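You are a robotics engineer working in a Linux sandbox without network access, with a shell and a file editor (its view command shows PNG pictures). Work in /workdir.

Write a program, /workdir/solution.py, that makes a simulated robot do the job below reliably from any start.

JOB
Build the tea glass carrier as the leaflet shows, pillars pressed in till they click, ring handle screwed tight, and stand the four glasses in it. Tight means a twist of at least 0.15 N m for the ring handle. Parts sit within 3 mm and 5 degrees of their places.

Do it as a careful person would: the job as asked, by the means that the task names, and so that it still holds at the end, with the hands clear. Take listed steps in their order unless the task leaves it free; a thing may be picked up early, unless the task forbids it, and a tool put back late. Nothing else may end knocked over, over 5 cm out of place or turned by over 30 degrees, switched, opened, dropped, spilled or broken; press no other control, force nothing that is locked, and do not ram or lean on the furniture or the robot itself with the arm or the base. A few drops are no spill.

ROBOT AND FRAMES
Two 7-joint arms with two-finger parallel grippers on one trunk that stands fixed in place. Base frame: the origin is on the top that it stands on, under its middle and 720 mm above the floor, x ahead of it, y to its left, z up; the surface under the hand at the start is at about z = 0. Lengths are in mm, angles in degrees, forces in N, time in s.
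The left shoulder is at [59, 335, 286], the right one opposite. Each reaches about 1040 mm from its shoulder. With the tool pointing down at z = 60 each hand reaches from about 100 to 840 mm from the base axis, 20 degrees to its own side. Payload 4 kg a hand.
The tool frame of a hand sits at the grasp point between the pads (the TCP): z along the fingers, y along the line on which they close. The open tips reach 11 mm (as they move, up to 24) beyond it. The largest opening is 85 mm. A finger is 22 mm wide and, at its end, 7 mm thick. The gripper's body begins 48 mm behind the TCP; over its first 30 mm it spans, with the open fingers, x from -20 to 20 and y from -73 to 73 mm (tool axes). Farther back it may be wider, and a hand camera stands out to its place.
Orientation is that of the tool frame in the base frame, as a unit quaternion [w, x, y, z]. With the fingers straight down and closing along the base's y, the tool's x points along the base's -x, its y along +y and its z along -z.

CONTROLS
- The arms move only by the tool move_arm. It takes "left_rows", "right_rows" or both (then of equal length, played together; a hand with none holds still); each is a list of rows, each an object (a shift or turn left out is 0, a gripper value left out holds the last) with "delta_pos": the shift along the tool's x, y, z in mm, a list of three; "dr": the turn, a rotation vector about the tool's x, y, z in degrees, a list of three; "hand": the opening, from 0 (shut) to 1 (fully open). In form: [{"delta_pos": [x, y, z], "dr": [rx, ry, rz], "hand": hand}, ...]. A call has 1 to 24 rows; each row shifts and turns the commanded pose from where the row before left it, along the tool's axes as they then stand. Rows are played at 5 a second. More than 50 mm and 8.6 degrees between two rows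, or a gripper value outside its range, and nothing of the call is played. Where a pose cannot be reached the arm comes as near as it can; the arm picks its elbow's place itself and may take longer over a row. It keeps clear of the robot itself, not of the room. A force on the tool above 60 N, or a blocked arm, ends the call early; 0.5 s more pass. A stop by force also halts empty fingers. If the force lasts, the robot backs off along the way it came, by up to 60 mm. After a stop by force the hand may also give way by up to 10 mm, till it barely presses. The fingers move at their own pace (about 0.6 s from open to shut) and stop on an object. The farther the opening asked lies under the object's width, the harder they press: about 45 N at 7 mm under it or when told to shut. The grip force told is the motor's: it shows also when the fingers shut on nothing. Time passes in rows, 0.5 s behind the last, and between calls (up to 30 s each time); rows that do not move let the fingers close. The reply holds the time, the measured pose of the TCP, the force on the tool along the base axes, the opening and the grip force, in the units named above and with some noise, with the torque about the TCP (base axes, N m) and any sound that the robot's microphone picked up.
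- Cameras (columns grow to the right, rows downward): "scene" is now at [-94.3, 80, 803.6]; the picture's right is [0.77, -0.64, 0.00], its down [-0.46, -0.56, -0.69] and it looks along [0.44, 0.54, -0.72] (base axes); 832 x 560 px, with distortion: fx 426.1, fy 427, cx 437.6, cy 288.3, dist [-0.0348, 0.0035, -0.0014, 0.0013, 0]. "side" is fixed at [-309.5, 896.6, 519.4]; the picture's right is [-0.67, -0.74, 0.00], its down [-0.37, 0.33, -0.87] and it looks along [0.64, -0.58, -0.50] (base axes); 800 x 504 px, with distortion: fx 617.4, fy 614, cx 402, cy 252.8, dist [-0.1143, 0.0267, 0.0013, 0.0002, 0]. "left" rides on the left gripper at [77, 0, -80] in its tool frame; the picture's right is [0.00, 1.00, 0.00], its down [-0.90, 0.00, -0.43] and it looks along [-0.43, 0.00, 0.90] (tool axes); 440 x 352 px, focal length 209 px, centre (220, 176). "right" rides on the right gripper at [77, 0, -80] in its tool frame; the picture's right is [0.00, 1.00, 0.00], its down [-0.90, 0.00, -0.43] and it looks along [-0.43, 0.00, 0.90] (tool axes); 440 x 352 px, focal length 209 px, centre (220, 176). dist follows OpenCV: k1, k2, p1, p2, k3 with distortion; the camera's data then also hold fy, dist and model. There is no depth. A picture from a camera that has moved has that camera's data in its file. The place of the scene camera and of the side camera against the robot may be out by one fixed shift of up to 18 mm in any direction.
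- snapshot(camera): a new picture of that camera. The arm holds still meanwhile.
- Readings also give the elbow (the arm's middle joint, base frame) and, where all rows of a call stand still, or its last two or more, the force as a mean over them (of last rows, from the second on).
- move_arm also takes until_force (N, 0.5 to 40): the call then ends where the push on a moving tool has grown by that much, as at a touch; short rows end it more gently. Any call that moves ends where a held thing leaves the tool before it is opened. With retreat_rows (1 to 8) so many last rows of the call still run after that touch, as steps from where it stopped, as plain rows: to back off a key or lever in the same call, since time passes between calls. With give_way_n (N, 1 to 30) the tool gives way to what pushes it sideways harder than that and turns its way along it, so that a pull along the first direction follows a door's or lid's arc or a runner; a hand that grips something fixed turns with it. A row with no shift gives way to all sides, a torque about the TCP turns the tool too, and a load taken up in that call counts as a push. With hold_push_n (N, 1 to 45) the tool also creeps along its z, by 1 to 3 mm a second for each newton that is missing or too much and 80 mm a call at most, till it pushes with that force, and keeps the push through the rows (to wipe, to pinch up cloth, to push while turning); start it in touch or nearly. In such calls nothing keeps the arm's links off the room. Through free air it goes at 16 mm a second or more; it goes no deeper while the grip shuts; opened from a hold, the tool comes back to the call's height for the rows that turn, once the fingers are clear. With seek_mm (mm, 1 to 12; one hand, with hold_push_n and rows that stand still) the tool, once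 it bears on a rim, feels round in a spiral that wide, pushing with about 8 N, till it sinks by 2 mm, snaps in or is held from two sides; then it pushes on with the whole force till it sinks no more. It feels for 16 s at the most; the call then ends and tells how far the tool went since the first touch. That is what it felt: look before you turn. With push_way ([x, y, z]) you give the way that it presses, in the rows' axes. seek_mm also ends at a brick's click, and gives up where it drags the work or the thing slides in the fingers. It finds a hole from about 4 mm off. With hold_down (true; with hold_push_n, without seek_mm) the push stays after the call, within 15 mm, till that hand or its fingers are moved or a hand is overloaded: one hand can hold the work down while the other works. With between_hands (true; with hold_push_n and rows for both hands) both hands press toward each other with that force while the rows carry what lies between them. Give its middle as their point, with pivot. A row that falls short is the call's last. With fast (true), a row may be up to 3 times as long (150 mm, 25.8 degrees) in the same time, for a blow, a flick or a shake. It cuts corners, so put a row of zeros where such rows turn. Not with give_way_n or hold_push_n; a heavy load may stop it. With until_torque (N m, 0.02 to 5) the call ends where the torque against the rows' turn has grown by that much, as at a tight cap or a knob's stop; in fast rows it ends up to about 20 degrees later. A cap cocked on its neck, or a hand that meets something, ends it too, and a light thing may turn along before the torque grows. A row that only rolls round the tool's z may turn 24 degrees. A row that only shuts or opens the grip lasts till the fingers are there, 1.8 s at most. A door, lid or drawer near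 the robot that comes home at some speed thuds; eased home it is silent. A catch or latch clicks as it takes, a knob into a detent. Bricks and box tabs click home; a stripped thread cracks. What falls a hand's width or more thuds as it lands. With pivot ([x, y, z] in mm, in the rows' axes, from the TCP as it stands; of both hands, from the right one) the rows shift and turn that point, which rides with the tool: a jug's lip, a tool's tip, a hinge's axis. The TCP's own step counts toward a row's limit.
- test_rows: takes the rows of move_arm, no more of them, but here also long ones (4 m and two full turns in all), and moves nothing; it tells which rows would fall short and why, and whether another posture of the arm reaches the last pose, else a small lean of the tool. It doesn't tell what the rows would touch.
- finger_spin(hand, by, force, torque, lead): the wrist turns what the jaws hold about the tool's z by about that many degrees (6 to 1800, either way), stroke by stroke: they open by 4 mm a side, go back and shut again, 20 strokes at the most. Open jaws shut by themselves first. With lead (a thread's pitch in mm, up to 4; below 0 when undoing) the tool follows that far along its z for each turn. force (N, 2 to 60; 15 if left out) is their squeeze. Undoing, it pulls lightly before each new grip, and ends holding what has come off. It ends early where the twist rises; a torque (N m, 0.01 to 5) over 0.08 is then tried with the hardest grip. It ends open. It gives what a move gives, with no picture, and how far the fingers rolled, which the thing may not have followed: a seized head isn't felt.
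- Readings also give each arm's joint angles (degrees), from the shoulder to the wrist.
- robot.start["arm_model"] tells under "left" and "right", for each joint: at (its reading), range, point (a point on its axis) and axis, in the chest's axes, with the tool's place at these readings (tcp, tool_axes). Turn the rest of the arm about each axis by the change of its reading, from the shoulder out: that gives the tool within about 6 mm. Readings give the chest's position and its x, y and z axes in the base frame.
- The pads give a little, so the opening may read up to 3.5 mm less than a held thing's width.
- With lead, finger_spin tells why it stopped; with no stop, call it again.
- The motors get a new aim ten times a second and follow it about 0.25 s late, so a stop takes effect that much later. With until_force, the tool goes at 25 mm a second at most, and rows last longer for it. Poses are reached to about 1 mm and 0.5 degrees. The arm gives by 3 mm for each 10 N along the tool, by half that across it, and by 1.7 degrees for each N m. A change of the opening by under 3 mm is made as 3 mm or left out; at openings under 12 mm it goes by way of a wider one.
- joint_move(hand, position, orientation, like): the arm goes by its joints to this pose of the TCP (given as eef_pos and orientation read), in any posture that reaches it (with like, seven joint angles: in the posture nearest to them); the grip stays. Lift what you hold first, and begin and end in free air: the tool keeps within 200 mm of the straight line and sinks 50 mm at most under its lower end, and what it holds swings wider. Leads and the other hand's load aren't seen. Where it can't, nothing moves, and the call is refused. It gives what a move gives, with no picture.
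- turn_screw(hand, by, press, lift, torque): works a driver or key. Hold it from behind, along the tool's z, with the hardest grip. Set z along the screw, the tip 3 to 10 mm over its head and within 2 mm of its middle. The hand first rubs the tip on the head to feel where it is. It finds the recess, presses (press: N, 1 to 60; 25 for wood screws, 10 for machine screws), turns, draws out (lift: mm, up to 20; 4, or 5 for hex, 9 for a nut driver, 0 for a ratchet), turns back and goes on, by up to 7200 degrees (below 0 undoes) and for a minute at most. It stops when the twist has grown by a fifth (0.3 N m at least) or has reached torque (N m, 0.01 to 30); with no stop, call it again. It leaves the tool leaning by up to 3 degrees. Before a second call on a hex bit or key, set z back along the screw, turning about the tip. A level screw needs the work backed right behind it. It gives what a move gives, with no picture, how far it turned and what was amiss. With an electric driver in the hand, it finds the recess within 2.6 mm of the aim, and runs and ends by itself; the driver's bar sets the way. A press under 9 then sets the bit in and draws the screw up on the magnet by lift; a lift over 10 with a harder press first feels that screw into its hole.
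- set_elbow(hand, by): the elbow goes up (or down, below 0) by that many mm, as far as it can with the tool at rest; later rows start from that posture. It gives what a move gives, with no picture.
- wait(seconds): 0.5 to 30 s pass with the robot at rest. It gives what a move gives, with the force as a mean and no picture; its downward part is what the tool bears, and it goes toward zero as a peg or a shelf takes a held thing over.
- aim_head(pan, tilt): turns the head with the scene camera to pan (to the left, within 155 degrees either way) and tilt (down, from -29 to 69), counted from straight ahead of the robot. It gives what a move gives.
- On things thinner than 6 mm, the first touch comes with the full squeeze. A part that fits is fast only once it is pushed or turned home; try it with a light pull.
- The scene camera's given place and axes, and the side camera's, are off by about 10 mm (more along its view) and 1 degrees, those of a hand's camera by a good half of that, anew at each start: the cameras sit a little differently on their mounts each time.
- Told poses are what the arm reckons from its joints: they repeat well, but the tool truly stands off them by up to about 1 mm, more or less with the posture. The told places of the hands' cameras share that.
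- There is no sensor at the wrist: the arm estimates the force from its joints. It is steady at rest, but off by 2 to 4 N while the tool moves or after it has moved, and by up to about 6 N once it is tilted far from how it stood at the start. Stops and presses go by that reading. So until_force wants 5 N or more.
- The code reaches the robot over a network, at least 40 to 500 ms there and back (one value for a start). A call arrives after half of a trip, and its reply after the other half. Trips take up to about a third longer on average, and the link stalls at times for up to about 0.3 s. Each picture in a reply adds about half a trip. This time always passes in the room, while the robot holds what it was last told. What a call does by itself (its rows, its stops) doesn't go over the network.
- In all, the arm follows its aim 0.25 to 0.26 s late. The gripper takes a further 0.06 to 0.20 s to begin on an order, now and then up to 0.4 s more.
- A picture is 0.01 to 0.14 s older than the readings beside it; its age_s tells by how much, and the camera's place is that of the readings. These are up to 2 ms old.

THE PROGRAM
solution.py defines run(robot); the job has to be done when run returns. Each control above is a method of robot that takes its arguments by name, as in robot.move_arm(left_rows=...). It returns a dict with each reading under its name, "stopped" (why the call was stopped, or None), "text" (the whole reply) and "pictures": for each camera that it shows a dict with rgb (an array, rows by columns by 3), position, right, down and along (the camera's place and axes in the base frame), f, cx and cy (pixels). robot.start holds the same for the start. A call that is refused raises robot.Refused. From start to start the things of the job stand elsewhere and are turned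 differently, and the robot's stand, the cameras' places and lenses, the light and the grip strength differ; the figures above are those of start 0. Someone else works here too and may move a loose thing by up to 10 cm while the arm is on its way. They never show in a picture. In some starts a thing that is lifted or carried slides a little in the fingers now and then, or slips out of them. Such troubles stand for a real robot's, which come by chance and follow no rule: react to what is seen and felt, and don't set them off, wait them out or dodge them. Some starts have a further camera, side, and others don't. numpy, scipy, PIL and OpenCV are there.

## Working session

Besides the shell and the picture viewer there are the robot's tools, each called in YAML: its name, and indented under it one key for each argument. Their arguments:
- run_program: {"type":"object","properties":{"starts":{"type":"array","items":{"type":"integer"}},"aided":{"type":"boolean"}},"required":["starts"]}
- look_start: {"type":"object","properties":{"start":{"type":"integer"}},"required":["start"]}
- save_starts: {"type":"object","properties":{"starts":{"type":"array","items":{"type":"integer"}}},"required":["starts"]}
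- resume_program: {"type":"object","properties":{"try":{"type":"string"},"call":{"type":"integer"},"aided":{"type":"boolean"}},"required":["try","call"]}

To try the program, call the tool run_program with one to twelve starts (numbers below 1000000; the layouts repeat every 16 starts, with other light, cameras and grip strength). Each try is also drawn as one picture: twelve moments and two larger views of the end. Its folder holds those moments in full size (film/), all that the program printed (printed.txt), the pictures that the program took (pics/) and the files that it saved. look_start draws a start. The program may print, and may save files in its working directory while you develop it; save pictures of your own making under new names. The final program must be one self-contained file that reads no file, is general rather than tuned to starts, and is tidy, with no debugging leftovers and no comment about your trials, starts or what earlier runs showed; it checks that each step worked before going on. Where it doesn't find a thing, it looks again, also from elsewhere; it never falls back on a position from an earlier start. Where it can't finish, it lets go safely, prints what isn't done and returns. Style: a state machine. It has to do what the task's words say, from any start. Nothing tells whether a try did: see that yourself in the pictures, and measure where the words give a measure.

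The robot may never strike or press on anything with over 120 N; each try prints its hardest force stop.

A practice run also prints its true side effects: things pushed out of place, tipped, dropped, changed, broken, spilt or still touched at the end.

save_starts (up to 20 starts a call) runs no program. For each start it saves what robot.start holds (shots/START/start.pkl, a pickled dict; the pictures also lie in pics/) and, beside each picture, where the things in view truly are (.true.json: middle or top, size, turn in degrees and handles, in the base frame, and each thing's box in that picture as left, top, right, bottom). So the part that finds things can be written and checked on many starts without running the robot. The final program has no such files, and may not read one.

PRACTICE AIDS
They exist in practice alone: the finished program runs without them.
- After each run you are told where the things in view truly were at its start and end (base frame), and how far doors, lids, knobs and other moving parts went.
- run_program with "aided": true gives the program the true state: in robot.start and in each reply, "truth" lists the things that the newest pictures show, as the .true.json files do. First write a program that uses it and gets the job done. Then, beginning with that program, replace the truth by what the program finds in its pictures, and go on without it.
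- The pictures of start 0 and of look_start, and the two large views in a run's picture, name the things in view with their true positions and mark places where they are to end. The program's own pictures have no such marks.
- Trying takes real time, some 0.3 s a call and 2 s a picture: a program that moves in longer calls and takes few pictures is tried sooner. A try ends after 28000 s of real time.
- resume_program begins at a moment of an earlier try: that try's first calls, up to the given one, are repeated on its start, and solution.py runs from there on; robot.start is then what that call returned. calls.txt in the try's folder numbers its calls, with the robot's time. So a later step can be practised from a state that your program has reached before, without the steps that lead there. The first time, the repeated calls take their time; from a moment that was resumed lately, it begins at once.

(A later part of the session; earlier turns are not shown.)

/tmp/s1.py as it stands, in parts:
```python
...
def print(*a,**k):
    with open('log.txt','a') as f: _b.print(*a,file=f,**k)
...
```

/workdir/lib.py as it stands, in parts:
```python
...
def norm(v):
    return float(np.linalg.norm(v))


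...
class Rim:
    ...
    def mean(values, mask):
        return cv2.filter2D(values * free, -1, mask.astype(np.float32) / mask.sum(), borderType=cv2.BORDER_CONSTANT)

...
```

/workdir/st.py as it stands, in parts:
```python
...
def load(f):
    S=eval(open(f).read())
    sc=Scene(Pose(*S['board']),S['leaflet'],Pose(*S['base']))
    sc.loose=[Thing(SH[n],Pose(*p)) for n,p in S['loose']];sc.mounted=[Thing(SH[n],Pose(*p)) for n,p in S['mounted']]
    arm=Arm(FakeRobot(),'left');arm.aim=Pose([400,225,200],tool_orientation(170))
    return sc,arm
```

```bash
cd /workdir; cat > o45.py <<'E'
import glob,re,numpy as np,pickle
np.set_printoptions(precision=2,suppress=True,linewidth=220)
for r in sorted(glob.glob('runs/*/log.txt')):
    L=[l for l in open(r,errors='replace') if l.startswith(('twist','proof'))]
    if len(L)<5: continue
    rows=[]
    for l in L:
        b=re.findall(r'\[([^\]]*)\]',l)
        if len(b)<3: continue
        rest=l.split(']')[-1].split()
        try: rows.append((l[0],float(b[2].split()[2]),float(rest[0]),float(rest[1]),'stopped' in l))
        except Exception: pass
    free=[m for k,m,o,ro,s in rows[:6] if k=='t' and not s]
    if not free: continue
    base=np.median(free)
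    yaw=None
    for f in sorted(glob.glob(r[:-7]+'view*.pkl'))[::-1][:6]:
        T=pickle.load(open(f,'rb')).get('truth') or []
        R=[t for t in T if t['name']=='ring handle'];B=[t for t in T if t['name'] in('carrier base',)]
        if R and B: 
            yaw=(R[0]['centre'][2],round((R[0]['turn']-B[0]['turn']+180)%360-180,1) if 'turn' in R[0] else list(R[0]));break
    print(r[5:-8],'base %.2f sd %.2f'%(base,np.std(free)),yaw,' '.join('%s%s%.2f/%.1f'%(k,'!' if s else '',m-base,o) for k,m,o,ro,s in rows[6:]), 'EARLYSTOP' if any(s for *_,s in rows[:6]) else '')
E
python3 o45.py
```

```text
014_start20 base -0.03 sd 0.09 (157.0, ['name', 'centre', 'size', 'yaw', 'tilt', 'foot_top_z']) t-0.02/6.8 t0.17/7.2 t!-0.04/6.8 p0.56/7.2 
015_start32 base 0.05 sd 0.05 (157.0, ['name', 'centre', 'size', 'yaw', 'tilt', 'foot_top_z']) t0.06/6.7 t0.29/7.2 p0.25/7.2 t!-0.24/6.7 p0.59/7.2 
015_start35 base -0.02 sd 0.07 (157.0, ['name', 'centre', 'size', 'yaw', 'tilt', 'foot_top_z']) t0.09/6.8 t0.10/6.8 t!-0.11/6.8 p0.23/7.1 t!-0.50/6.8 p0.32/7.1 t!-0.03/6.8 p0.45/7.1 t!-0.11/6.8 p0.66/7.1 
015_start42 base -0.05 sd 0.07 (157.0, ['name', 'centre', 'size', 'yaw', 'tilt', 'foot_top_z']) t-0.05/6.9 t0.17/6.9 t!-0.12/6.9 p0.44/7.1 t!-0.11/6.9 p0.81/7.1 
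015_start47 base 0.03 sd 0.09 (157.0, ['name', 'centre', 'size', 'yaw', 'tilt', 'foot_top_z']) t0.08/6.7 t0.07/6.7 t!-0.13/6.7 p0.47/7.0 
017_start48 base -0.12 sd 0.05 (157.0, ['name', 'centre', 'size', 'yaw', 'tilt', 'foot_top_z']) t-0.13/6.8 t!0.11/7.3 p0.17/7.3 t!-0.12/6.8 p0.66/7.3 
017_start49 base 0.10 sd 0.03 (157.0, ['name', 'centre', 'size', 'yaw', 'tilt', 'foot_top_z']) t-0.08/6.8 t0.43/7.2 p0.44/7.2 
017_start50 base -0.07 sd 0.05 (157.0, ['name', 'centre', 'size', 'yaw', 'tilt', 'foot_top_z']) t-0.10/6.8 t0.28/7.2 t!-0.09/6.8 p0.28/6.8 t!-0.06/6.8 p0.74/7.2 
017_start51 base 0.17 sd 0.04 (157.0, ['name', 'centre', 'size', 'yaw', 'tilt', 'foot_top_z']) t0.09/6.8 t0.25/7.2 p0.17/7.2 t!0.08/7.2 p0.54/7.5 
017_start52 base 0.10 sd 0.03 (157.0, ['name', 'centre', 'size', 'yaw', 'tilt', 'foot_top_z']) t-0.07/6.6 t0.17/7.0 t!-0.24/6.6 p0.58/7.0 
017_start53 base 0.08 sd 0.06 (157.0, ['name', 'centre', 'size', 'yaw', 'tilt', 'foot_top_z']) t0.04/6.8 t!-0.11/6.8 p0.50/7.2 
017_start54 base 0.15 sd 0.06 (157.0, ['name', 'centre', 'size', 'yaw', 'tilt', 'foot_top_z']) t0.02/6.8 t0.32/7.3 p0.42/7.3 
017_start55 base -0.12 sd 0.03 (157.0, ['name', 'centre', 'size', 'yaw', 'tilt', 'foot_top_z']) t0.09/6.9 t!0.04/6.9 p0.60/7.1 
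017_start58 base 0.04 sd 0.04 (157.0, ['name', 'centre', 'size', 'yaw', 'tilt', 'foot_top_z']) t0.17/6.7 t0.24/7.2 t!-0.07/6.7 p0.42/7.2 
017_start59 base 0.11 sd 0.09 (157.0, ['name', 'centre', 'size', 'yaw', 'tilt', 'foot_top_z']) t-0.15/6.7 t0.24/7.2 p0.46/7.2 
017_start63 base 0.01 sd 0.07 (157.0, ['name', 'centre', 'size', 'yaw', 'tilt', 'foot_top_z']) t0.15/6.9 t!0.01/6.9 p0.35/7.1 t!-0.21/7.1 p0.47/7.1 
018_start64 base 0.06 sd 0.04 (157.0, ['name', 'centre', 'size', 'yaw', 'tilt', 'foot_top_z']) t0.01/6.8 t!-0.23/6.8 p0.36/7.3 t!-0.15/7.3 p0.56/7.3 
018_start65 base 0.09 sd 0.04 (157.0, ['name', 'centre', 'size', 'yaw', 'tilt', 'foot_top_z']) t-0.04/6.8 t0.21/7.1 t!-0.09/6.8 p0.76/7.1 
018_start67 base -0.05 sd 0.07 (157.0, ['name', 'centre', 'size', 'yaw', 'tilt', 'foot_top_z']) t0.06/6.8 t0.08/6.8 t!-0.17/6.8 p0.34/7.3 t!-0.20/6.8 p0.49/7.3 t!-0.13/6.8 p0.60/7.3 
018_start72 base 0.04 sd 0.08 (157.0, ['name', 'centre', 'size', 'yaw', 'tilt', 'foot_top_z']) t-0.07/6.8 t0.12/7.3 t!-0.08/6.8 p0.39/7.3 t!-0.18/6.8 p0.69/7.3 
018_start73 base 0.11 sd 0.08 (157.0, ['name', 'centre', 'size', 'yaw', 'tilt', 'foot_top_z']) t-0.05/6.8 t0.45/7.2 p0.54/7.2 
018_start74 base 0.03 sd 0.03 (157.0, ['name', 'centre', 'size', 'yaw', 'tilt', 'foot_top_z']) t-0.02/6.8 t0.06/6.8 t!-0.20/6.8 p0.54/7.1 
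018_start75 base -0.11 sd 0.07 (157.0, ['name', 'centre', 'size', 'yaw', 'tilt', 'foot_top_z']) t0.06/6.9 t0.18/6.9 t!-0.14/6.9 p0.62/7.2 
018_start76 base 0.01 sd 0.04 (157.0, ['name', 'centre', 'size', 'yaw', 'tilt', 'foot_top_z']) t-0.03/6.8 t0.34/7.2 p0.45/7.2 t!0.29/7.2 p0.65/8.7 
018_start77 base 0.03 sd 0.05 (157.0, ['name', 'centre', 'size', 'yaw', 'tilt', 'foot_top_z']) t0.10/6.9 t0.26/6.9 t!-0.01/6.9 p0.48/7.3 
018_start78 base 0.06 sd 0.08 (157.0, ['name', 'centre', 'size', 'yaw', 'tilt', 'foot_top_z']) t0.03/6.9 t0.29/7.2 p0.32/7.2 t!-0.20/6.9 p0.56/7.2 
018_start79 base 0.03 sd 0.09 (157.0, ['name', 'centre', 'size', 'yaw', 'tilt', 'foot_top_z']) t0.04/6.8 t0.36/7.2 p0.18/7.2 t!-0.17/6.8 p0.78/7.2 
018_start91 base 0.08 sd 0.11 (157.0, ['name', 'centre', 'size', 'yaw', 'tilt', 'foot_top_z']) t0.03/6.6 t0.02/7.3 t!-0.21/6.6 p0.47/7.3 
021_start73 base 0.10 sd 0.06 (157.0, ['name', 'centre', 'size', 'yaw', 'tilt', 'foot_top_z']) t-0.14/6.8 t0.28/7.2 p0.51/7.2 
025_start107 base -0.01 sd 0.05 (157.0, ['name', 'centre', 'size', 'yaw', 'tilt', 'foot_top_z']) t0.08/6.8 t0.18/6.8 t!-0.23/6.8 p0.56/7.1 
025_start88 base 0.09 sd 0.12 (157.0, ['name', 'centre', 'size', 'yaw', 'tilt', 'foot_top_z']) t-0.19/6.9 t0.24/7.2 p0.45/7.2 
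025_start89 base 0.04 sd 0.05 (157.0, ['name', 'centre', 'size', 'yaw', 'tilt', 'foot_top_z']) t-0.02/6.7 t0.29/7.1 p0.46/7.1 
025_start90 base -0.02 sd 0.05 (157.0, ['name', 'centre', 'size', 'yaw', 'tilt', 'foot_top_z']) t0.01/6.8 t0.20/7.2 t!-0.30/7.2 p0.35/7.2 t!-0.24/7.2 p0.65/7.2 
025_start93 base 0.17 sd 0.09 (157.0, ['name', 'centre', 'size', 'yaw', 'tilt', 'foot_top_z']) p-0.13/6.7 t-0.14/6.7 t-0.01/6.7 t!-0.03/6.7 p0.09/6.7 t!-0.08/6.7 p0.36/7.0 EARLYSTOP
025_start94 base 0.17 sd 0.08 (157.0, ['name', 'centre', 'size', 'yaw', 'tilt', 'foot_top_z']) t-0.05/6.8 t0.26/7.1 p0.39/7.1 
025_start95 base 0.03 sd 0.14 (157.0, ['name', 'centre', 'size', 'yaw', 'tilt', 'foot_top_z']) t-0.01/6.8 t0.22/7.2 t!0.07/6.8 p0.86/7.2 
026_start97 base 0.00 sd 0.03 (157.0, ['name', 'centre', 'size', 'yaw', 'tilt', 'foot_top_z']) t-0.05/6.8 t0.22/7.2 t!-0.09/6.8 p0.64/7.6 
026_start98 base 0.19 sd 0.03 (157.0, ['name', 'centre', 'size', 'yaw', 'tilt', 'foot_top_z']) t0.05/6.7 t!-0.30/6.7 p0.26/7.1 t!0.00/6.7 p0.56/7.1 
026_start99 base 0.04 sd 0.10 (157.0, ['name', 'centre', 'size', 'yaw', 'tilt', 'foot_top_z']) t0.01/6.8 t0.27/7.2 t!0.04/6.8 p0.64/7.6 
028_start209 base -0.08 sd 0.07 (157.0, ['name', 'centre', 'size', 'yaw', 'tilt', 'foot_top_z']) t0.19/6.8 t0.19/7.2 t!-0.10/6.8 p0.52/7.2 t!-0.03/6.8 p0.47/7.2 t!0.09/6.8 p0.84/7.6 
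028_start210 base -0.04 sd 0.07 (157.0, ['name', 'centre', 'size', 'yaw', 'tilt', 'foot_top_z']) t-0.14/6.7 t0.07/6.7 t!0.04/6.7 p0.74/7.1 
028_start219 base -0.01 sd 0.09 (157.0, ['name', 'centre', 'size', 'yaw', 'tilt', 'foot_top_z']) t0.03/6.7 t0.16/7.2 t!-0.17/6.7 p0.14/6.7 t!-0.27/6.7 p0.60/7.2 
028_start220 base 0.05 sd 0.05 (157.0, ['name', 'centre', 'size', 'yaw', 'tilt', 'foot_top_z']) t0.12/6.8 t!-0.14/6.8 p0.33/7.1 t!0.04/6.8 p0.72/7.1 
028_start221 base -0.01 sd 0.08 (157.0, ['name', 'centre', 'size', 'yaw', 'tilt', 'foot_top_z']) t-0.10/6.7 t0.12/6.7 t!0.00/6.7 p0.44/7.1 t!-0.24/6.7 p0.55/7.1 
028_start222 base 0.07 sd 0.03 (157.0, ['name', 'centre', 'size', 'yaw', 'tilt', 'foot_top_z']) t0.04/6.7 t0.33/7.1 p0.31/7.1 t!-0.15/7.1 p0.56/7.6 
028_start223 base 0.10 sd 0.14 (157.0, ['name', 'centre', 'size', 'yaw', 'tilt', 'foot_top_z']) t-0.12/6.8 t0.43/7.2 p0.45/7.2 
028_start224 base -0.03 sd 0.04 (157.0, ['name', 'centre', 'size', 'yaw', 'tilt', 'foot_top_z']) t-0.00/6.8 t0.21/7.1 t!0.08/6.8 p0.51/7.1 
029_start209 base 0.02 sd 0.05 (157.0, ['name', 'centre', 'size', 'yaw', 'tilt', 'foot_top_z']) t-0.12/6.8 t0.32/7.2 p0.34/7.2 t!-0.19/6.8 p0.66/7.2 
029_start219 base -0.01 sd 0.07 (157.0, ['name', 'centre', 'size', 'yaw', 'tilt', 'foot_top_z']) t-0.08/6.7 t0.01/6.7 t!-0.01/6.7 p0.58/7.2 
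029_start222 base 0.04 sd 0.05 (157.0, ['name', 'centre', 'size', 'yaw', 'tilt', 'foot_top_z']) t0.03/6.7 t0.40/7.1 p0.54/7.1 
029_start236 base -0.03 sd 0.08 (157.0, ['name', 'centre', 'size', 'yaw', 'tilt', 'foot_top_z']) t0.04/6.8 t0.36/7.2 p0.54/7.2 
029_start237 base -0.06 sd 0.05 (157.0, ['name', 'centre', 'size', 'yaw', 'tilt', 'foot_top_z']) t0.04/6.7 t0.19/7.1 t!-0.04/6.7 p0.43/7.1 t!-0.07/6.7 p0.82/7.6 
029_start238 base -0.03 sd 0.10 (157.0, ['name', 'centre', 'size', 'yaw', 'tilt', 'foot_top_z']) t0.06/6.7 t!0.20/7.2 p0.42/7.2 t!-0.06/6.7 p0.76/7.2 
034_start4015 base 0.09 sd 0.05 (157.0, ['name', 'centre', 'size', 'yaw', 'tilt', 'foot_top_z']) t-0.07/6.7 t0.33/7.2 p0.38/7.2 
034_start4031 base 0.03 sd 0.06 (157.0, ['name', 'centre', 'size', 'yaw', 'tilt', 'foot_top_z']) t0.01/6.9 t0.34/7.1 p0.34/7.1 t!-0.20/6.9 p0.79/7.1 
041_start5008 base -0.13 sd 0.10 (157.0, ['name', 'centre', 'size', 'yaw', 'tilt', 'foot_top_z']) t0.03/6.8 t!-0.14/7.3 p0.41/7.3 t!-0.31/7.3 p0.26/8.1 t!0.33/7.3 p0.48/9.1 t!0.50/16.4 p0.81/18.7 
041_start5011 base -0.04 sd 0.05 (157.0, ['name', 'centre', 'size', 'yaw', 'tilt', 'foot_top_z']) t-0.01/6.8 t!0.15/6.8 p0.15/7.1 t!-0.14/6.8 p0.28/7.1 t!-0.30/7.1 p0.85/7.1 
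041_start5012 base -0.23 sd 0.10 (157.0, ['name', 'centre', 'size', 'yaw', 'tilt', 'foot_top_z']) t0.00/6.8 t0.41/7.2 t!-0.27/7.2 p0.66/7.2 t!-0.16/7.2 p0.80/7.2 
041_start5018 base 0.00 sd 0.02 (157.0, ['name', 'centre', 'size', 'yaw', 'tilt', 'foot_top_z']) t0.11/6.8 t0.16/7.2 t!-0.03/6.8 p0.41/7.2 t!-0.49/7.2 p0.64/7.2 
041_start5019 base 0.01 sd 0.07 (157.0, ['name', 'centre', 'size', 'yaw', 'tilt', 'foot_top_z']) t-0.09/6.7 t0.20/7.2 t!-0.07/6.7 p0.38/7.2 t!-0.20/6.7 p0.49/7.2 
041_start5023 base 0.00 sd 0.05 (157.0, ['name', 'centre', 'size', 'yaw', 'tilt', 'foot_top_z']) t0.03/6.8 t0.46/7.2 p0.49/7.2 
041_start5024 base 0.11 sd 0.03 (157.0, ['name', 'centre', 'size', 'yaw', 'tilt', 'foot_top_z']) t-0.04/6.8 t0.19/6.8 t!-0.28/6.8 p0.34/7.1 t!-0.47/6.8 p0.46/7.1 
041_start5034 base -0.01 sd 0.04 (157.0, ['name', 'centre', 'size', 'yaw', 'tilt', 'foot_top_z']) t-0.04/6.7 t!-0.01/6.7 p0.37/7.0 t!-0.16/6.7 p0.62/7.0 
041_start5039 base 0.16 sd 0.05 (157.0, ['name', 'centre', 'size', 'yaw', 'tilt', 'foot_top_z']) t0.07/6.9 t0.37/7.1 p0.29/7.1 t!-0.13/6.9 p0.77/7.1 
041_start5040 base -0.15 sd 0.11 (157.0, ['name', 'centre', 'size', 'yaw', 'tilt', 'foot_top_z']) t-0.02/6.8 t!0.21/6.8 p0.17/6.8 t!-0.02/6.8 p0.14/6.8 
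041_start5050 base 0.00 sd 0.08 (157.0, ['name', 'centre', 'size', 'yaw', 'tilt', 'foot_top_z']) t-0.01/6.7 t0.39/7.3 p0.42/7.3 t!-0.18/6.7 p0.72/7.3 
041_start5055 base 0.17 sd 0.09 (157.0, ['name', 'centre', 'size', 'yaw', 'tilt', 'foot_top_z']) t-0.03/6.8 t0.18/7.2 p0.33/7.2 
043_start6001 base -0.07 sd 0.06 (157.0, ['name', 'centre', 'size', 'yaw', 'tilt', 'foot_top_z']) t-0.08/6.7 t!-0.15/6.7 p0.26/7.3 t!-0.14/6.7 p0.61/7.3 
043_start6002 base 0.10 sd 0.09 (157.0, ['name', 'centre', 'size', 'yaw', 'tilt', 'foot_top_z']) t-0.04/6.8 t0.45/7.2 p0.42/7.2 
043_start6005 base 0.09 sd 0.04 (157.0, ['name', 'centre', 'size', 'yaw', 'tilt', 'foot_top_z']) t0.07/6.7 t0.38/7.2 p0.50/7.2 
043_start6006 base 0.06 sd 0.09 (157.0, ['name', 'centre', 'size', 'yaw', 'tilt', 'foot_top_z']) t0.03/6.8 t0.11/7.2 t!-0.23/6.8 p0.18/7.2 t!-0.33/7.2 p0.48/7.9 
043_start6007 base 0.09 sd 0.07 (157.0, ['name', 'centre', 'size', 'yaw', 'tilt', 'foot_top_z']) t-0.02/6.8 t0.07/7.2 t!-0.11/6.8 p0.72/7.2 
043_start6008 base 0.10 sd 0.06 (157.0, ['name', 'centre', 'size', 'yaw', 'tilt', 'foot_top_z']) t0.06/6.7 t0.24/7.1 p0.33/7.1 t!-0.04/6.7 p0.74/7.6 
043_start6009 base -0.01 sd 0.07 (157.0, ['name', 'centre', 'size', 'yaw', 'tilt', 'foot_top_z']) t0.05/6.7 t0.31/7.3 t!-0.18/6.7 p0.54/7.3 
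043_start6012 base -0.27 sd 0.03 (157.0, ['name', 'centre', 'size', 'yaw', 'tilt', 'foot_top_z']) t-0.09/6.8 t0.37/7.1 t!0.04/6.8 p0.46/7.1 t!-0.12/6.8 p0.69/7.1 t!0.12/6.8 p0.97/7.1 
043_start6013 base -0.02 sd 0.06 (157.0, ['name', 'centre', 'size', 'yaw', 'tilt', 'foot_top_z']) t0.04/6.8 t0.33/7.2 t!-0.16/6.8 p0.37/7.2 t!-0.05/6.8 p0.67/7.2 
043_start6014 base -0.01 sd 0.08 (157.0, ['name', 'centre', 'size', 'yaw', 'tilt', 'foot_top_z']) t-0.01/6.8 t0.41/7.2 p0.33/7.2 t!-0.12/7.2 p0.40/7.2 t!0.07/7.2 p0.60/8.4 
043_start6015 base -0.03 sd 0.06 (157.0, ['name', 'centre', 'size', 'yaw', 'tilt', 'foot_top_z']) t-0.01/6.6 t0.37/7.0 p0.43/7.0 t!-0.39/7.0 p0.68/7.4 
043_start6016 base -0.05 sd 0.04 (157.0, ['name', 'centre', 'size', 'yaw', 'tilt', 'foot_top_z']) t-0.02/6.7 t0.11/6.7 t!-0.26/6.7 p0.53/7.3 
```

View /workdir/runs/044_start7008/film.png

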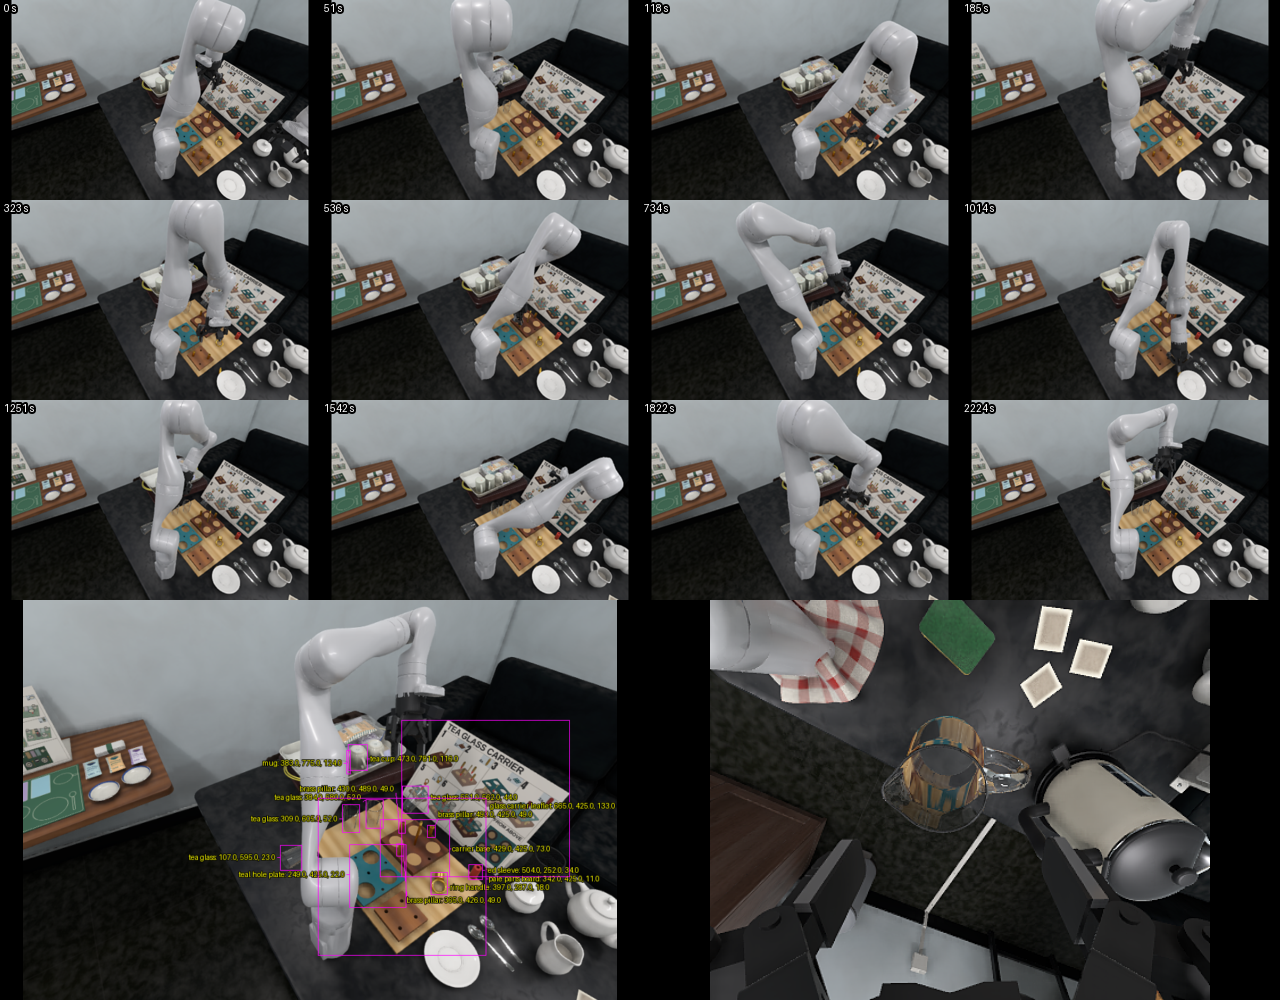

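```bash
cd /workdir && ls runs/044_start7008/pics | wc -l; ls runs/044_start7008/pics | head -5;  ls runs/044_start7008/pics | tail -3; cat runs/044_start7008/pics/$(ls runs/044_start7008/pics | grep json | tail -1); cat vw.py
```

```text
674
000_left.json
000_left.png
000_right.json
000_right.png
000_scene.json
995_left.png
998_left.json
998_left.png
{"position": [289.8, 610.6, 326.3], "right": [-0.8367, -0.4297, 0.3399], "down": [-0.3969, 0.903, 0.1645], "along": [-0.3775, 0.0028, -0.926], "f": 209.3, "cx": 220.0, "cy": 176.0, "age_s": 0.125}import pickle,glob,sys,time,numpy as np
import lib
from lib import *
np.set_printoptions(precision=2,suppress=True,linewidth=200)
def view(f):
    d=pickle.load(open(f,'rb'))
    class C: correction=Pose(*d['corr']);slack=3;gain=d['gain']
    v=View(C,d['pic'],Pose(*d['tool']),d['opening']);v.d=d;v.truth=d['truth'] or [];return v
```

```bash
cd /workdir && cat > o46.py <<'E'
import sys,glob,json,cv2,numpy as np
r=sys.argv[1];pt=np.array(eval(sys.argv[2]),float);lo,hi=int(sys.argv[3]),int(sys.argv[4]);dmax=float(sys.argv[5]) if len(sys.argv)>5 else 330
T={int(l.split()[0]):l.split()[1] for l in open(r+'/calls.txt')}
ims=[]
for f in sorted(glob.glob(r+'/pics/*_left.json'),key=lambda f:int(f.split('/')[-1].split('_')[0])):
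    n=int(f.split('/')[-1].split('_')[0])
    if not lo<=n<=hi: continue
    d=json.load(open(f));R=np.c_[d['right'],d['down'],d['along']];l=(pt-d['position'])@R
    u=l[:2]/l[2]*d['f']+[220,176]
    if l[2]<0 or np.linalg.norm(l)>dmax or not(30<u[0]<410 and 20<u[1]<300): continue
    im=cv2.imread(f[:-4]+'png');s=3*np.linalg.norm(l)/250
    c=cv2.warpAffine(im,np.array([[s,0,130-s*u[0]],[0,s,130-s*u[1]]]),(260,260),flags=cv2.INTER_CUBIC)
    cv2.putText(c,'%d %s'%(n,T.get(n)),(2,14),0,0.5,(0,255,255),1);ims.append(c)
print(len(ims))
if len(ims)>30: ims=[ims[i] for i in np.linspace(0,len(ims)-1,30).astype(int)]
while len(ims)%6: ims.append(ims[0]*0)
cv2.imwrite('v/a.png',np.vstack([np.hstack(ims[i:i+6]) for i in range(0,len(ims),6)]))
E
python3 o46.py runs/044_start7008 "(255,200,7)" 100 1400 300
```

```text
54
```

View /workdir/v/a.png

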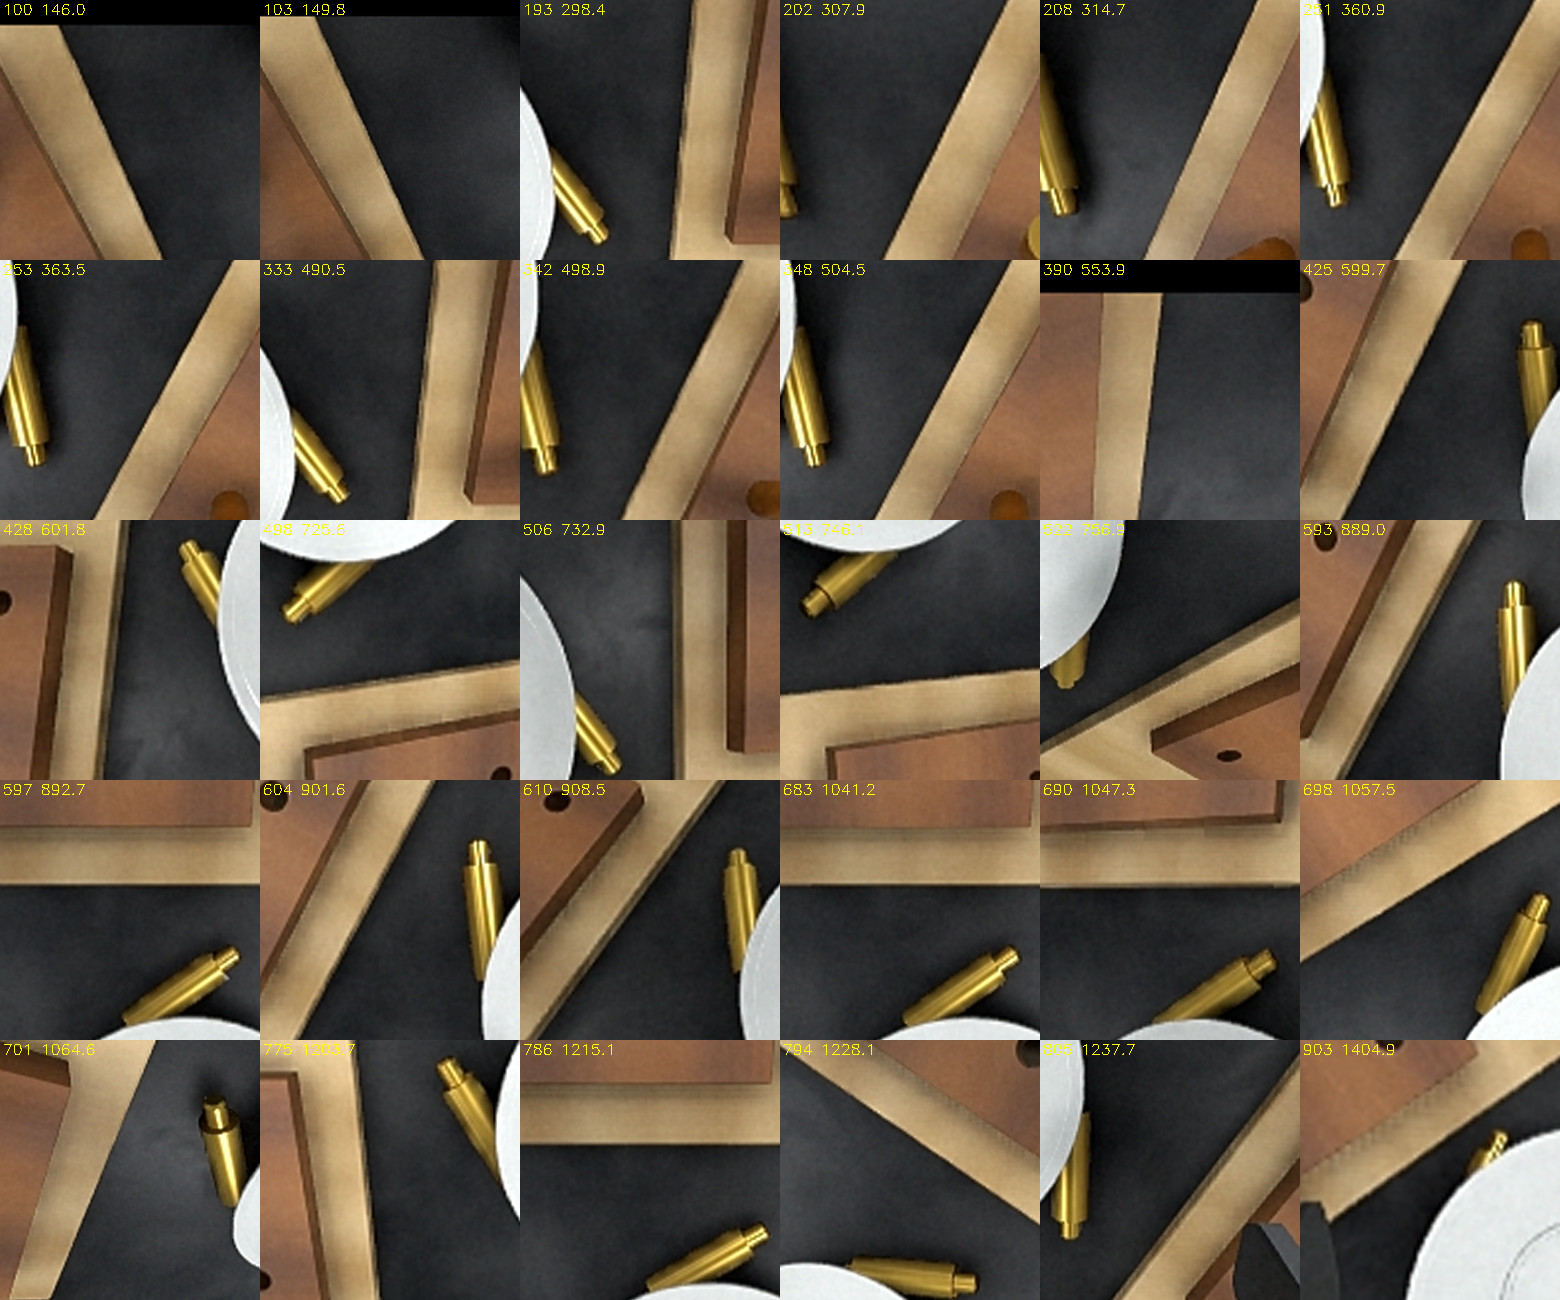

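```bash
cd /workdir && cat > o47.py <<'E'
import sys,glob,json,cv2,numpy as np
r=sys.argv[1]
T={int(l.split()[0]):l.split()[1] for l in open(r+'/calls.txt')}
if len(sys.argv)==2:
  for f in sorted(glob.glob(r+'/pics/*_left.json'),key=lambda f:int(f.split('/')[-1].split('_')[0])):
    n=int(f.split('/')[-1].split('_')[0]);d=json.load(open(f))
    if d['position'][2]<185: print(n,T.get(n),d['position'],d['along'])
else:
  ims=[]
  for n in sys.argv[2:]:
    im=cv2.resize(cv2.imread(r+'/pics/%03d_left.png'%int(n)),None,fx=1.2,fy=1.2,interpolation=cv2.INTER_CUBIC);cv2.putText(im,'%s %s'%(n,T.get(int(n))),(2,14),0,0.5,(0,255,255),1);ims.append(im)
  while len(ims)%3: ims.append(ims[0]*0)
  cv2.imwrite('v/a.png',np.vstack([np.hstack(ims[i:i+3]) for i in range(0,len(ims),3)]))
E
python3 o47.py runs/044_start7008
```

```text
103 149.8 [305.5, 199.5, 144.3] [-0.6187, 0.3613, -0.6976]
224 329.0 [412.1, 431.5, 182.5] [0.0772, 0.2581, -0.963]
363 522.0 [461.3, 373.0, 184.4] [0.1436, 0.2359, -0.9611]
392 556.7 [316.3, 279.6, 145.6] [-0.6863, 0.1863, -0.7031]
406 582.1 [313.6, 516.2, 177.4] [0.3506, -0.6203, -0.7017]
408 584.5 [313.9, 515.7, 140.9] [0.3506, -0.6204, -0.7015]
522 756.9 [182.7, 101.2, 119.7] [0.6978, 0.4383, -0.5665]
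524 759.3 [181.6, 99.8, 73.6] [0.6976, 0.4422, -0.5638]
701 1064.6 [362.2, 251.1, 120.2] [-0.573, -0.6206, -0.5351]
703 1064.8 [361.3, 251.5, 71.6] [-0.5679, -0.6258, -0.5347]
794 1228.1 [298.8, 251.1, 183.4] [-0.0511, -0.5284, -0.8474]
805 1237.7 [210.7, 143.8, 179.4] [0.2852, 0.0301, -0.958]
807 1244.5 [211.3, 143.5, 136.2] [0.2844, 0.0293, -0.9583]
```

```bash
cd /workdir && python3 o47.py runs/044_start7008 103 408 522 524 701 703 794 805 807; sed -n '100,116p;520,535p;700,716p;803,825p' runs/044_start7008/calls.txt | tr '\n' ';'; ls runs/044_start7008/pics | grep png | sort -n | tr '\n' ' ' | sed 's/_left.png//g'
```

```text
100 146.0 s move_arm;101 147.2 s move_arm;102 148.6 s move_arm;103 149.8 s move_arm;104 152.2 s move_arm;105 152.3 s snapshot;106 153.0 s test_rows;107 155.2 s move_arm;108 155.3 s snapshot;109 155.4 s test_rows;110 157.4 s move_arm;111 157.5 s snapshot;112 157.7 s test_rows;113 160.1 s move_arm;114 162.7 s set_elbow;115 162.8 s snapshot;116 163.0 s test_rows;520 753.8 s move_arm;521 756.8 s move_arm;522 756.9 s snapshot;523 757.1 s test_rows;524 759.3 s move_arm;525 759.4 s snapshot;526 759.6 s test_rows;527 760.6 s move_arm;528 762.8 s move_arm;529 765.0 s move_arm;530 765.1 s snapshot;531 765.3 s test_rows;532 767.3 s move_arm;533 767.4 s snapshot;534 767.5 s test_rows;535 770.2 s move_arm;700 1061.5 s move_arm;701 1064.6 s move_arm;702 1064.7 s snapshot;703 1064.8 s test_rows;704 1067.0 s move_arm;705 1069.2 s move_arm;706 1069.3 s snapshot;707 1069.5 s test_rows;708 1070.8 s move_arm;709 1073.2 s move_arm;710 1073.2 s snapshot;711 1073.4 s test_rows;712 1075.8 s move_arm;713 1075.9 s snapshot;714 1076.1 s test_rows;715 1077.1 s move_arm;716 1079.5 s move_arm;803 1236.5 s snapshot;804 1236.7 s test_rows;805 1237.7 s move_arm;806 1241.1 s move_arm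;807 1244.5 s move_arm;808 1244.6 s snapshot;809 1244.8 s test_rows;810 1247.0 s move_arm;811 1249.2 s move_arm;812 1249.3 s snapshot;813 1249.5 s test_rows;814 1250.5 s move_arm;815 1253.1 s move_arm;816 1253.2 s snapshot;817 1253.4 s test_rows;818 1255.8 s move_arm;819 1258.0 s move_arm;820 1258.1 s snapshot;821 1258.3 s test_rows;822 1259.3 s move_arm;823 1261.7 s move_arm;824 1263.9 s move_arm;825 1264.0 s snapshot;000 000_right.png 000_scene.png 000_side.png 006 010 013 015 017 020 022 027 032 035 040 045 048 053 057 061 064 068 074 077 081 085 089 094 100 103 123 127 130 134 138 142 146 155 160 164 167 172 176 179 183 188 193 196 202 206 208 222 224 239 242 248 251 253 272 275 278 283 286 290 294 297 301 306 309 313 317 320 323 328 333 336 342 346 348 360 363 377 380 384 390 392 406 408 422 425 428 435 442 445 448 452 455 460 464 467 471 475 478 482 486 489 493 498 503 506 509 513 518 522 524 536 539 542 546 549 554 559 562 566 569 574 577 581 585 588 593 597 600 604 607 610 619 622 626 631 635 639 642 646 650 655 659 662 666 670 675 679 683 686 690 694 698 701 703 717 720 723 727 730 734 739 743 747 752 757 761 764 768 771 775 781 786 790 794 802 805 807 828 831 835 839 845 849 852 856 861 865 870 874 879 883 887 890 895 899 903 908 913 917 920 926 933 938 946 950 953 956 961 967 970 974 977 980 984 987 991 995 998 1006 1010 1016 1020 1023 1029 1033 1036 1041 1044 1048 1052 1056 1059 1064 1068 1072 1076 1081 1085 1088 1096 1099 1104 1107 1110 1114 1117 1120 1124 1129 1133 1137 1141 1146 1150 1154 1158 1161 1165 1168 1173 1177 1182 1185 1189 1192 1195 1200 1203 1206 1210 1216 1220 1223 1227 1231 1234 1238 1242 1246 1251 1254 1259 1262 1265 1270 1273 1276 1282 1286 1289 1295 1301 1304 1307 1310 1315 1320 1325 1328 1332 1335 1342 1346 1349 1352 1355 1358 1362 1366 1370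 1374 1378 1381 1385 1389 1393 1397 1403 1407 1413 1418 1424 1429 1432 1437 1440 1443 1447 1451 1455 1459 1462 
```

View /workdir/v/a.png

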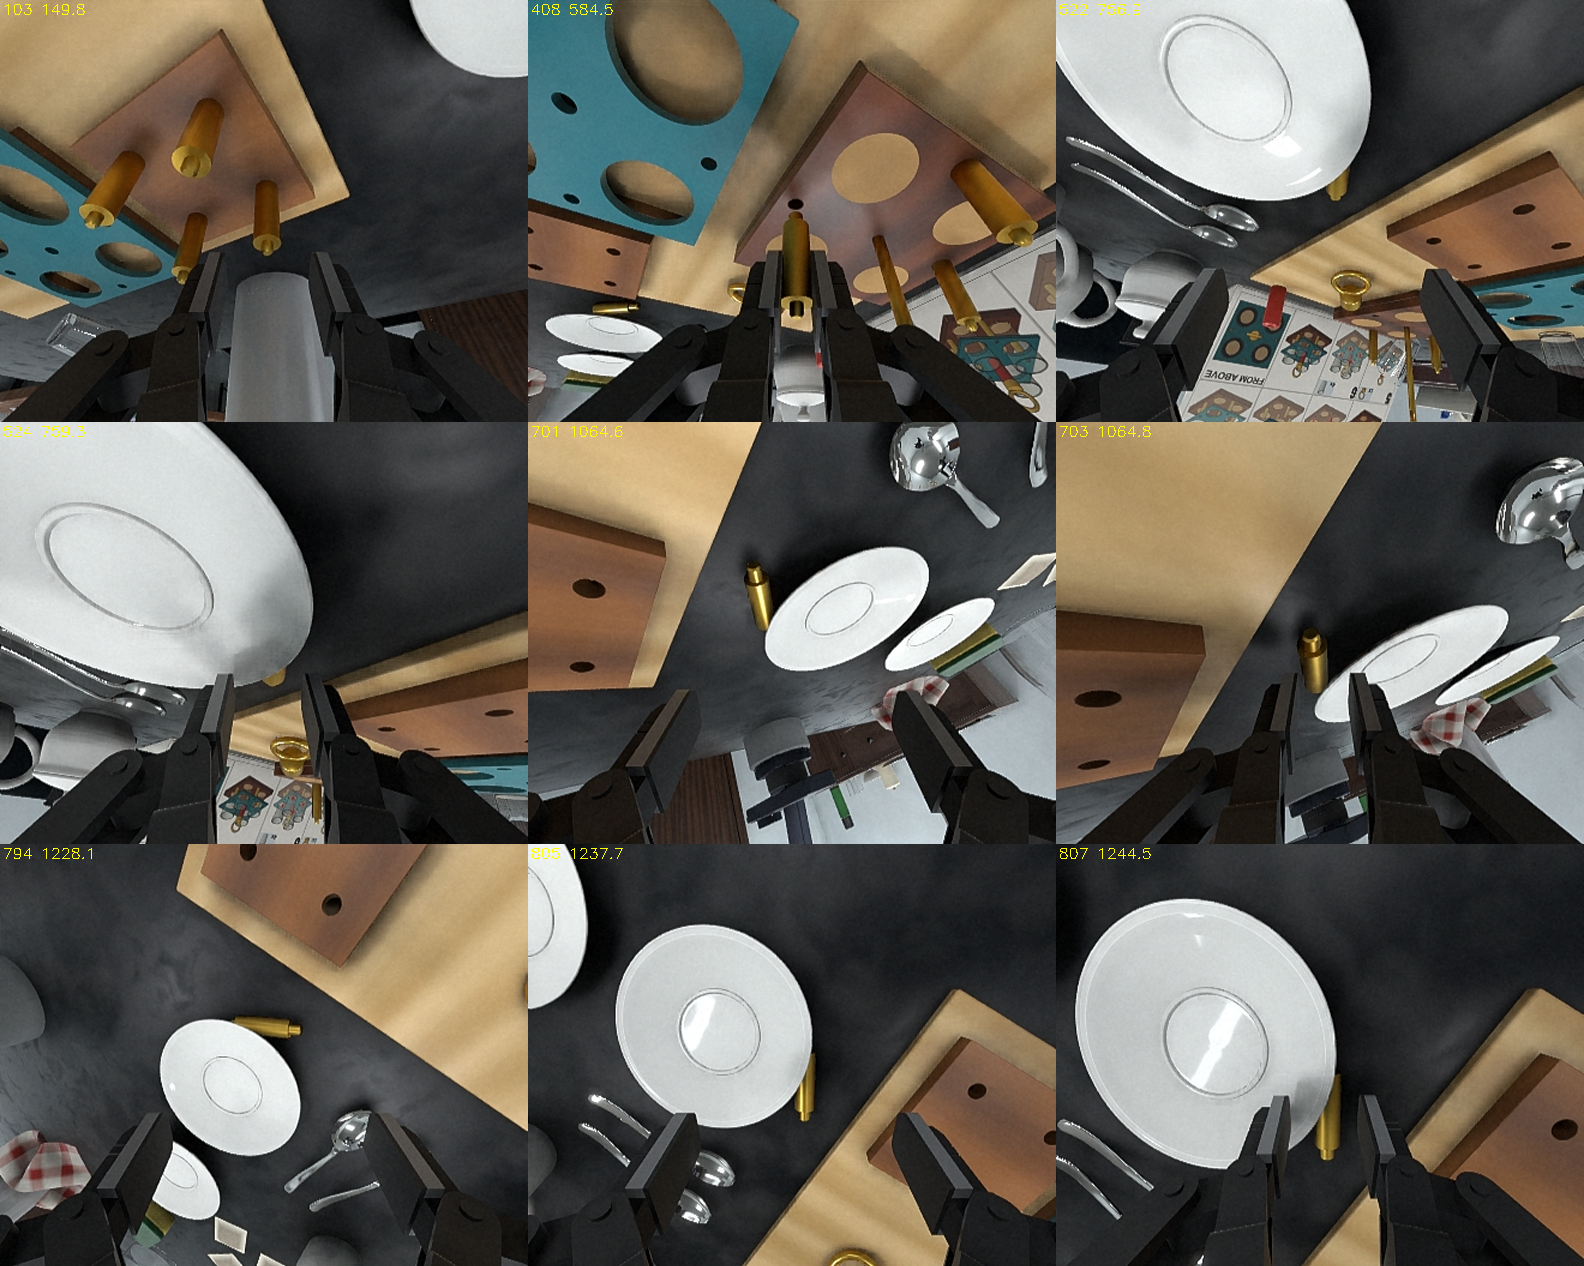

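```bash
cd /workdir && cat > o48.py <<'E'
import json,glob,numpy as np,collections
np.set_printoptions(precision=1,suppress=True,linewidth=200)
S=collections.defaultdict(list)
for d in sorted(glob.glob('shots/*')):
    T=[]
    for f in glob.glob(d+'/**/*.true.json',recursive=True):
        j=json.load(open(f));T+=j if isinstance(j,list) else j.get('things',j)
    B=[t for t in T if 'parts board' in t['name']]
    if not B: continue
    b=np.array(B[0]['centre'])*[1,1,0]
    for t in T:
        if t['name'] in('tea glass','brass pillar','ring handle','red sleeve'): continue
        p=np.array(t['centre'])-b
        S[(t['name'],round(p[0]/30),round(p[1]/30))].append((p,t.get('size'),t.get('yaw')))
for k,v in sorted(S.items()):
    P=np.array([a[0] for a in v]);print(k[0],len(v),P.mean(0),P.std(0),v[0][1],v[0][2])
E
python3 o48.py
```

```text
(no output)
```

```bash
cd /workdir && find shots pics -name "*.true.json" | head -5; f=$(find shots pics -name "*.true.json" | head -1); head -c 1200 $f
```

```text
shots/3/pics/000_side.true.json
shots/3/pics/000_scene.true.json
shots/3/pics/000_right.true.json
shots/3/pics/000_left.true.json
shots/8/pics/000_side.true.json
{"time_s": 0.0, "things": [{"name": "teal hole plate", "centre": [249.0, 175.0, 22.0], "size": [150.0, 150.0, 6.0], "yaw": -90.0, "tilt": 0, "foot_top_z": [19.0, 25.0], "box": [374, 317, 497, 389]}, {"name": "red sleeve", "centre": [537.0, 20.0, 11.0], "size": [22.0, 21.0, 50.0], "yaw": -89.0, "tilt": 90, "foot_top_z": [-3.0, 24.0], "box": [310, 276, 338, 290]}, {"name": "tea glass", "centre": [206.0, 338.0, 52.0], "size": [54.0, 54.0, 85.0], "yaw": -95.0, "tilt": 0, "foot_top_z": [9.0, 94.0], "box": [397, 359, 442, 436]}, {"name": "tea glass", "centre": [299.0, 330.0, 52.0], "size": [54.0, 54.0, 85.0], "yaw":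 -90.0, "tilt": 0, "foot_top_z": [9.0, 94.0], "box": [334, 340, 376, 413]}, {"name": "tea glass", "centre": [429.0, 292.0, 52.0], "size": [54.0, 54.0, 85.0], "yaw": -175.0, "tilt": 0, "foot_top_z": [9.0, 94.0], "box": [267, 309, 306, 375]}, {"name": "tea glass", "centre": [546.0, 319.0, 43.0], "size": [54.0, 54.0, 85.0], "yaw": 79.0, "tilt": 44, "foot_top_z": [-9.0, 96.0], "box": [182, 306, 242, 366]}, {"name": "brass pillar", "centre": [217.0, 57.0, 41.0], "size": [14.0, 14.0, 57.0], "yaw": -90.0, "tilt": 0, "foot_top_z": [12.0, 69.0], "box": [475, 294, 485, 323]}, {"name": "
```

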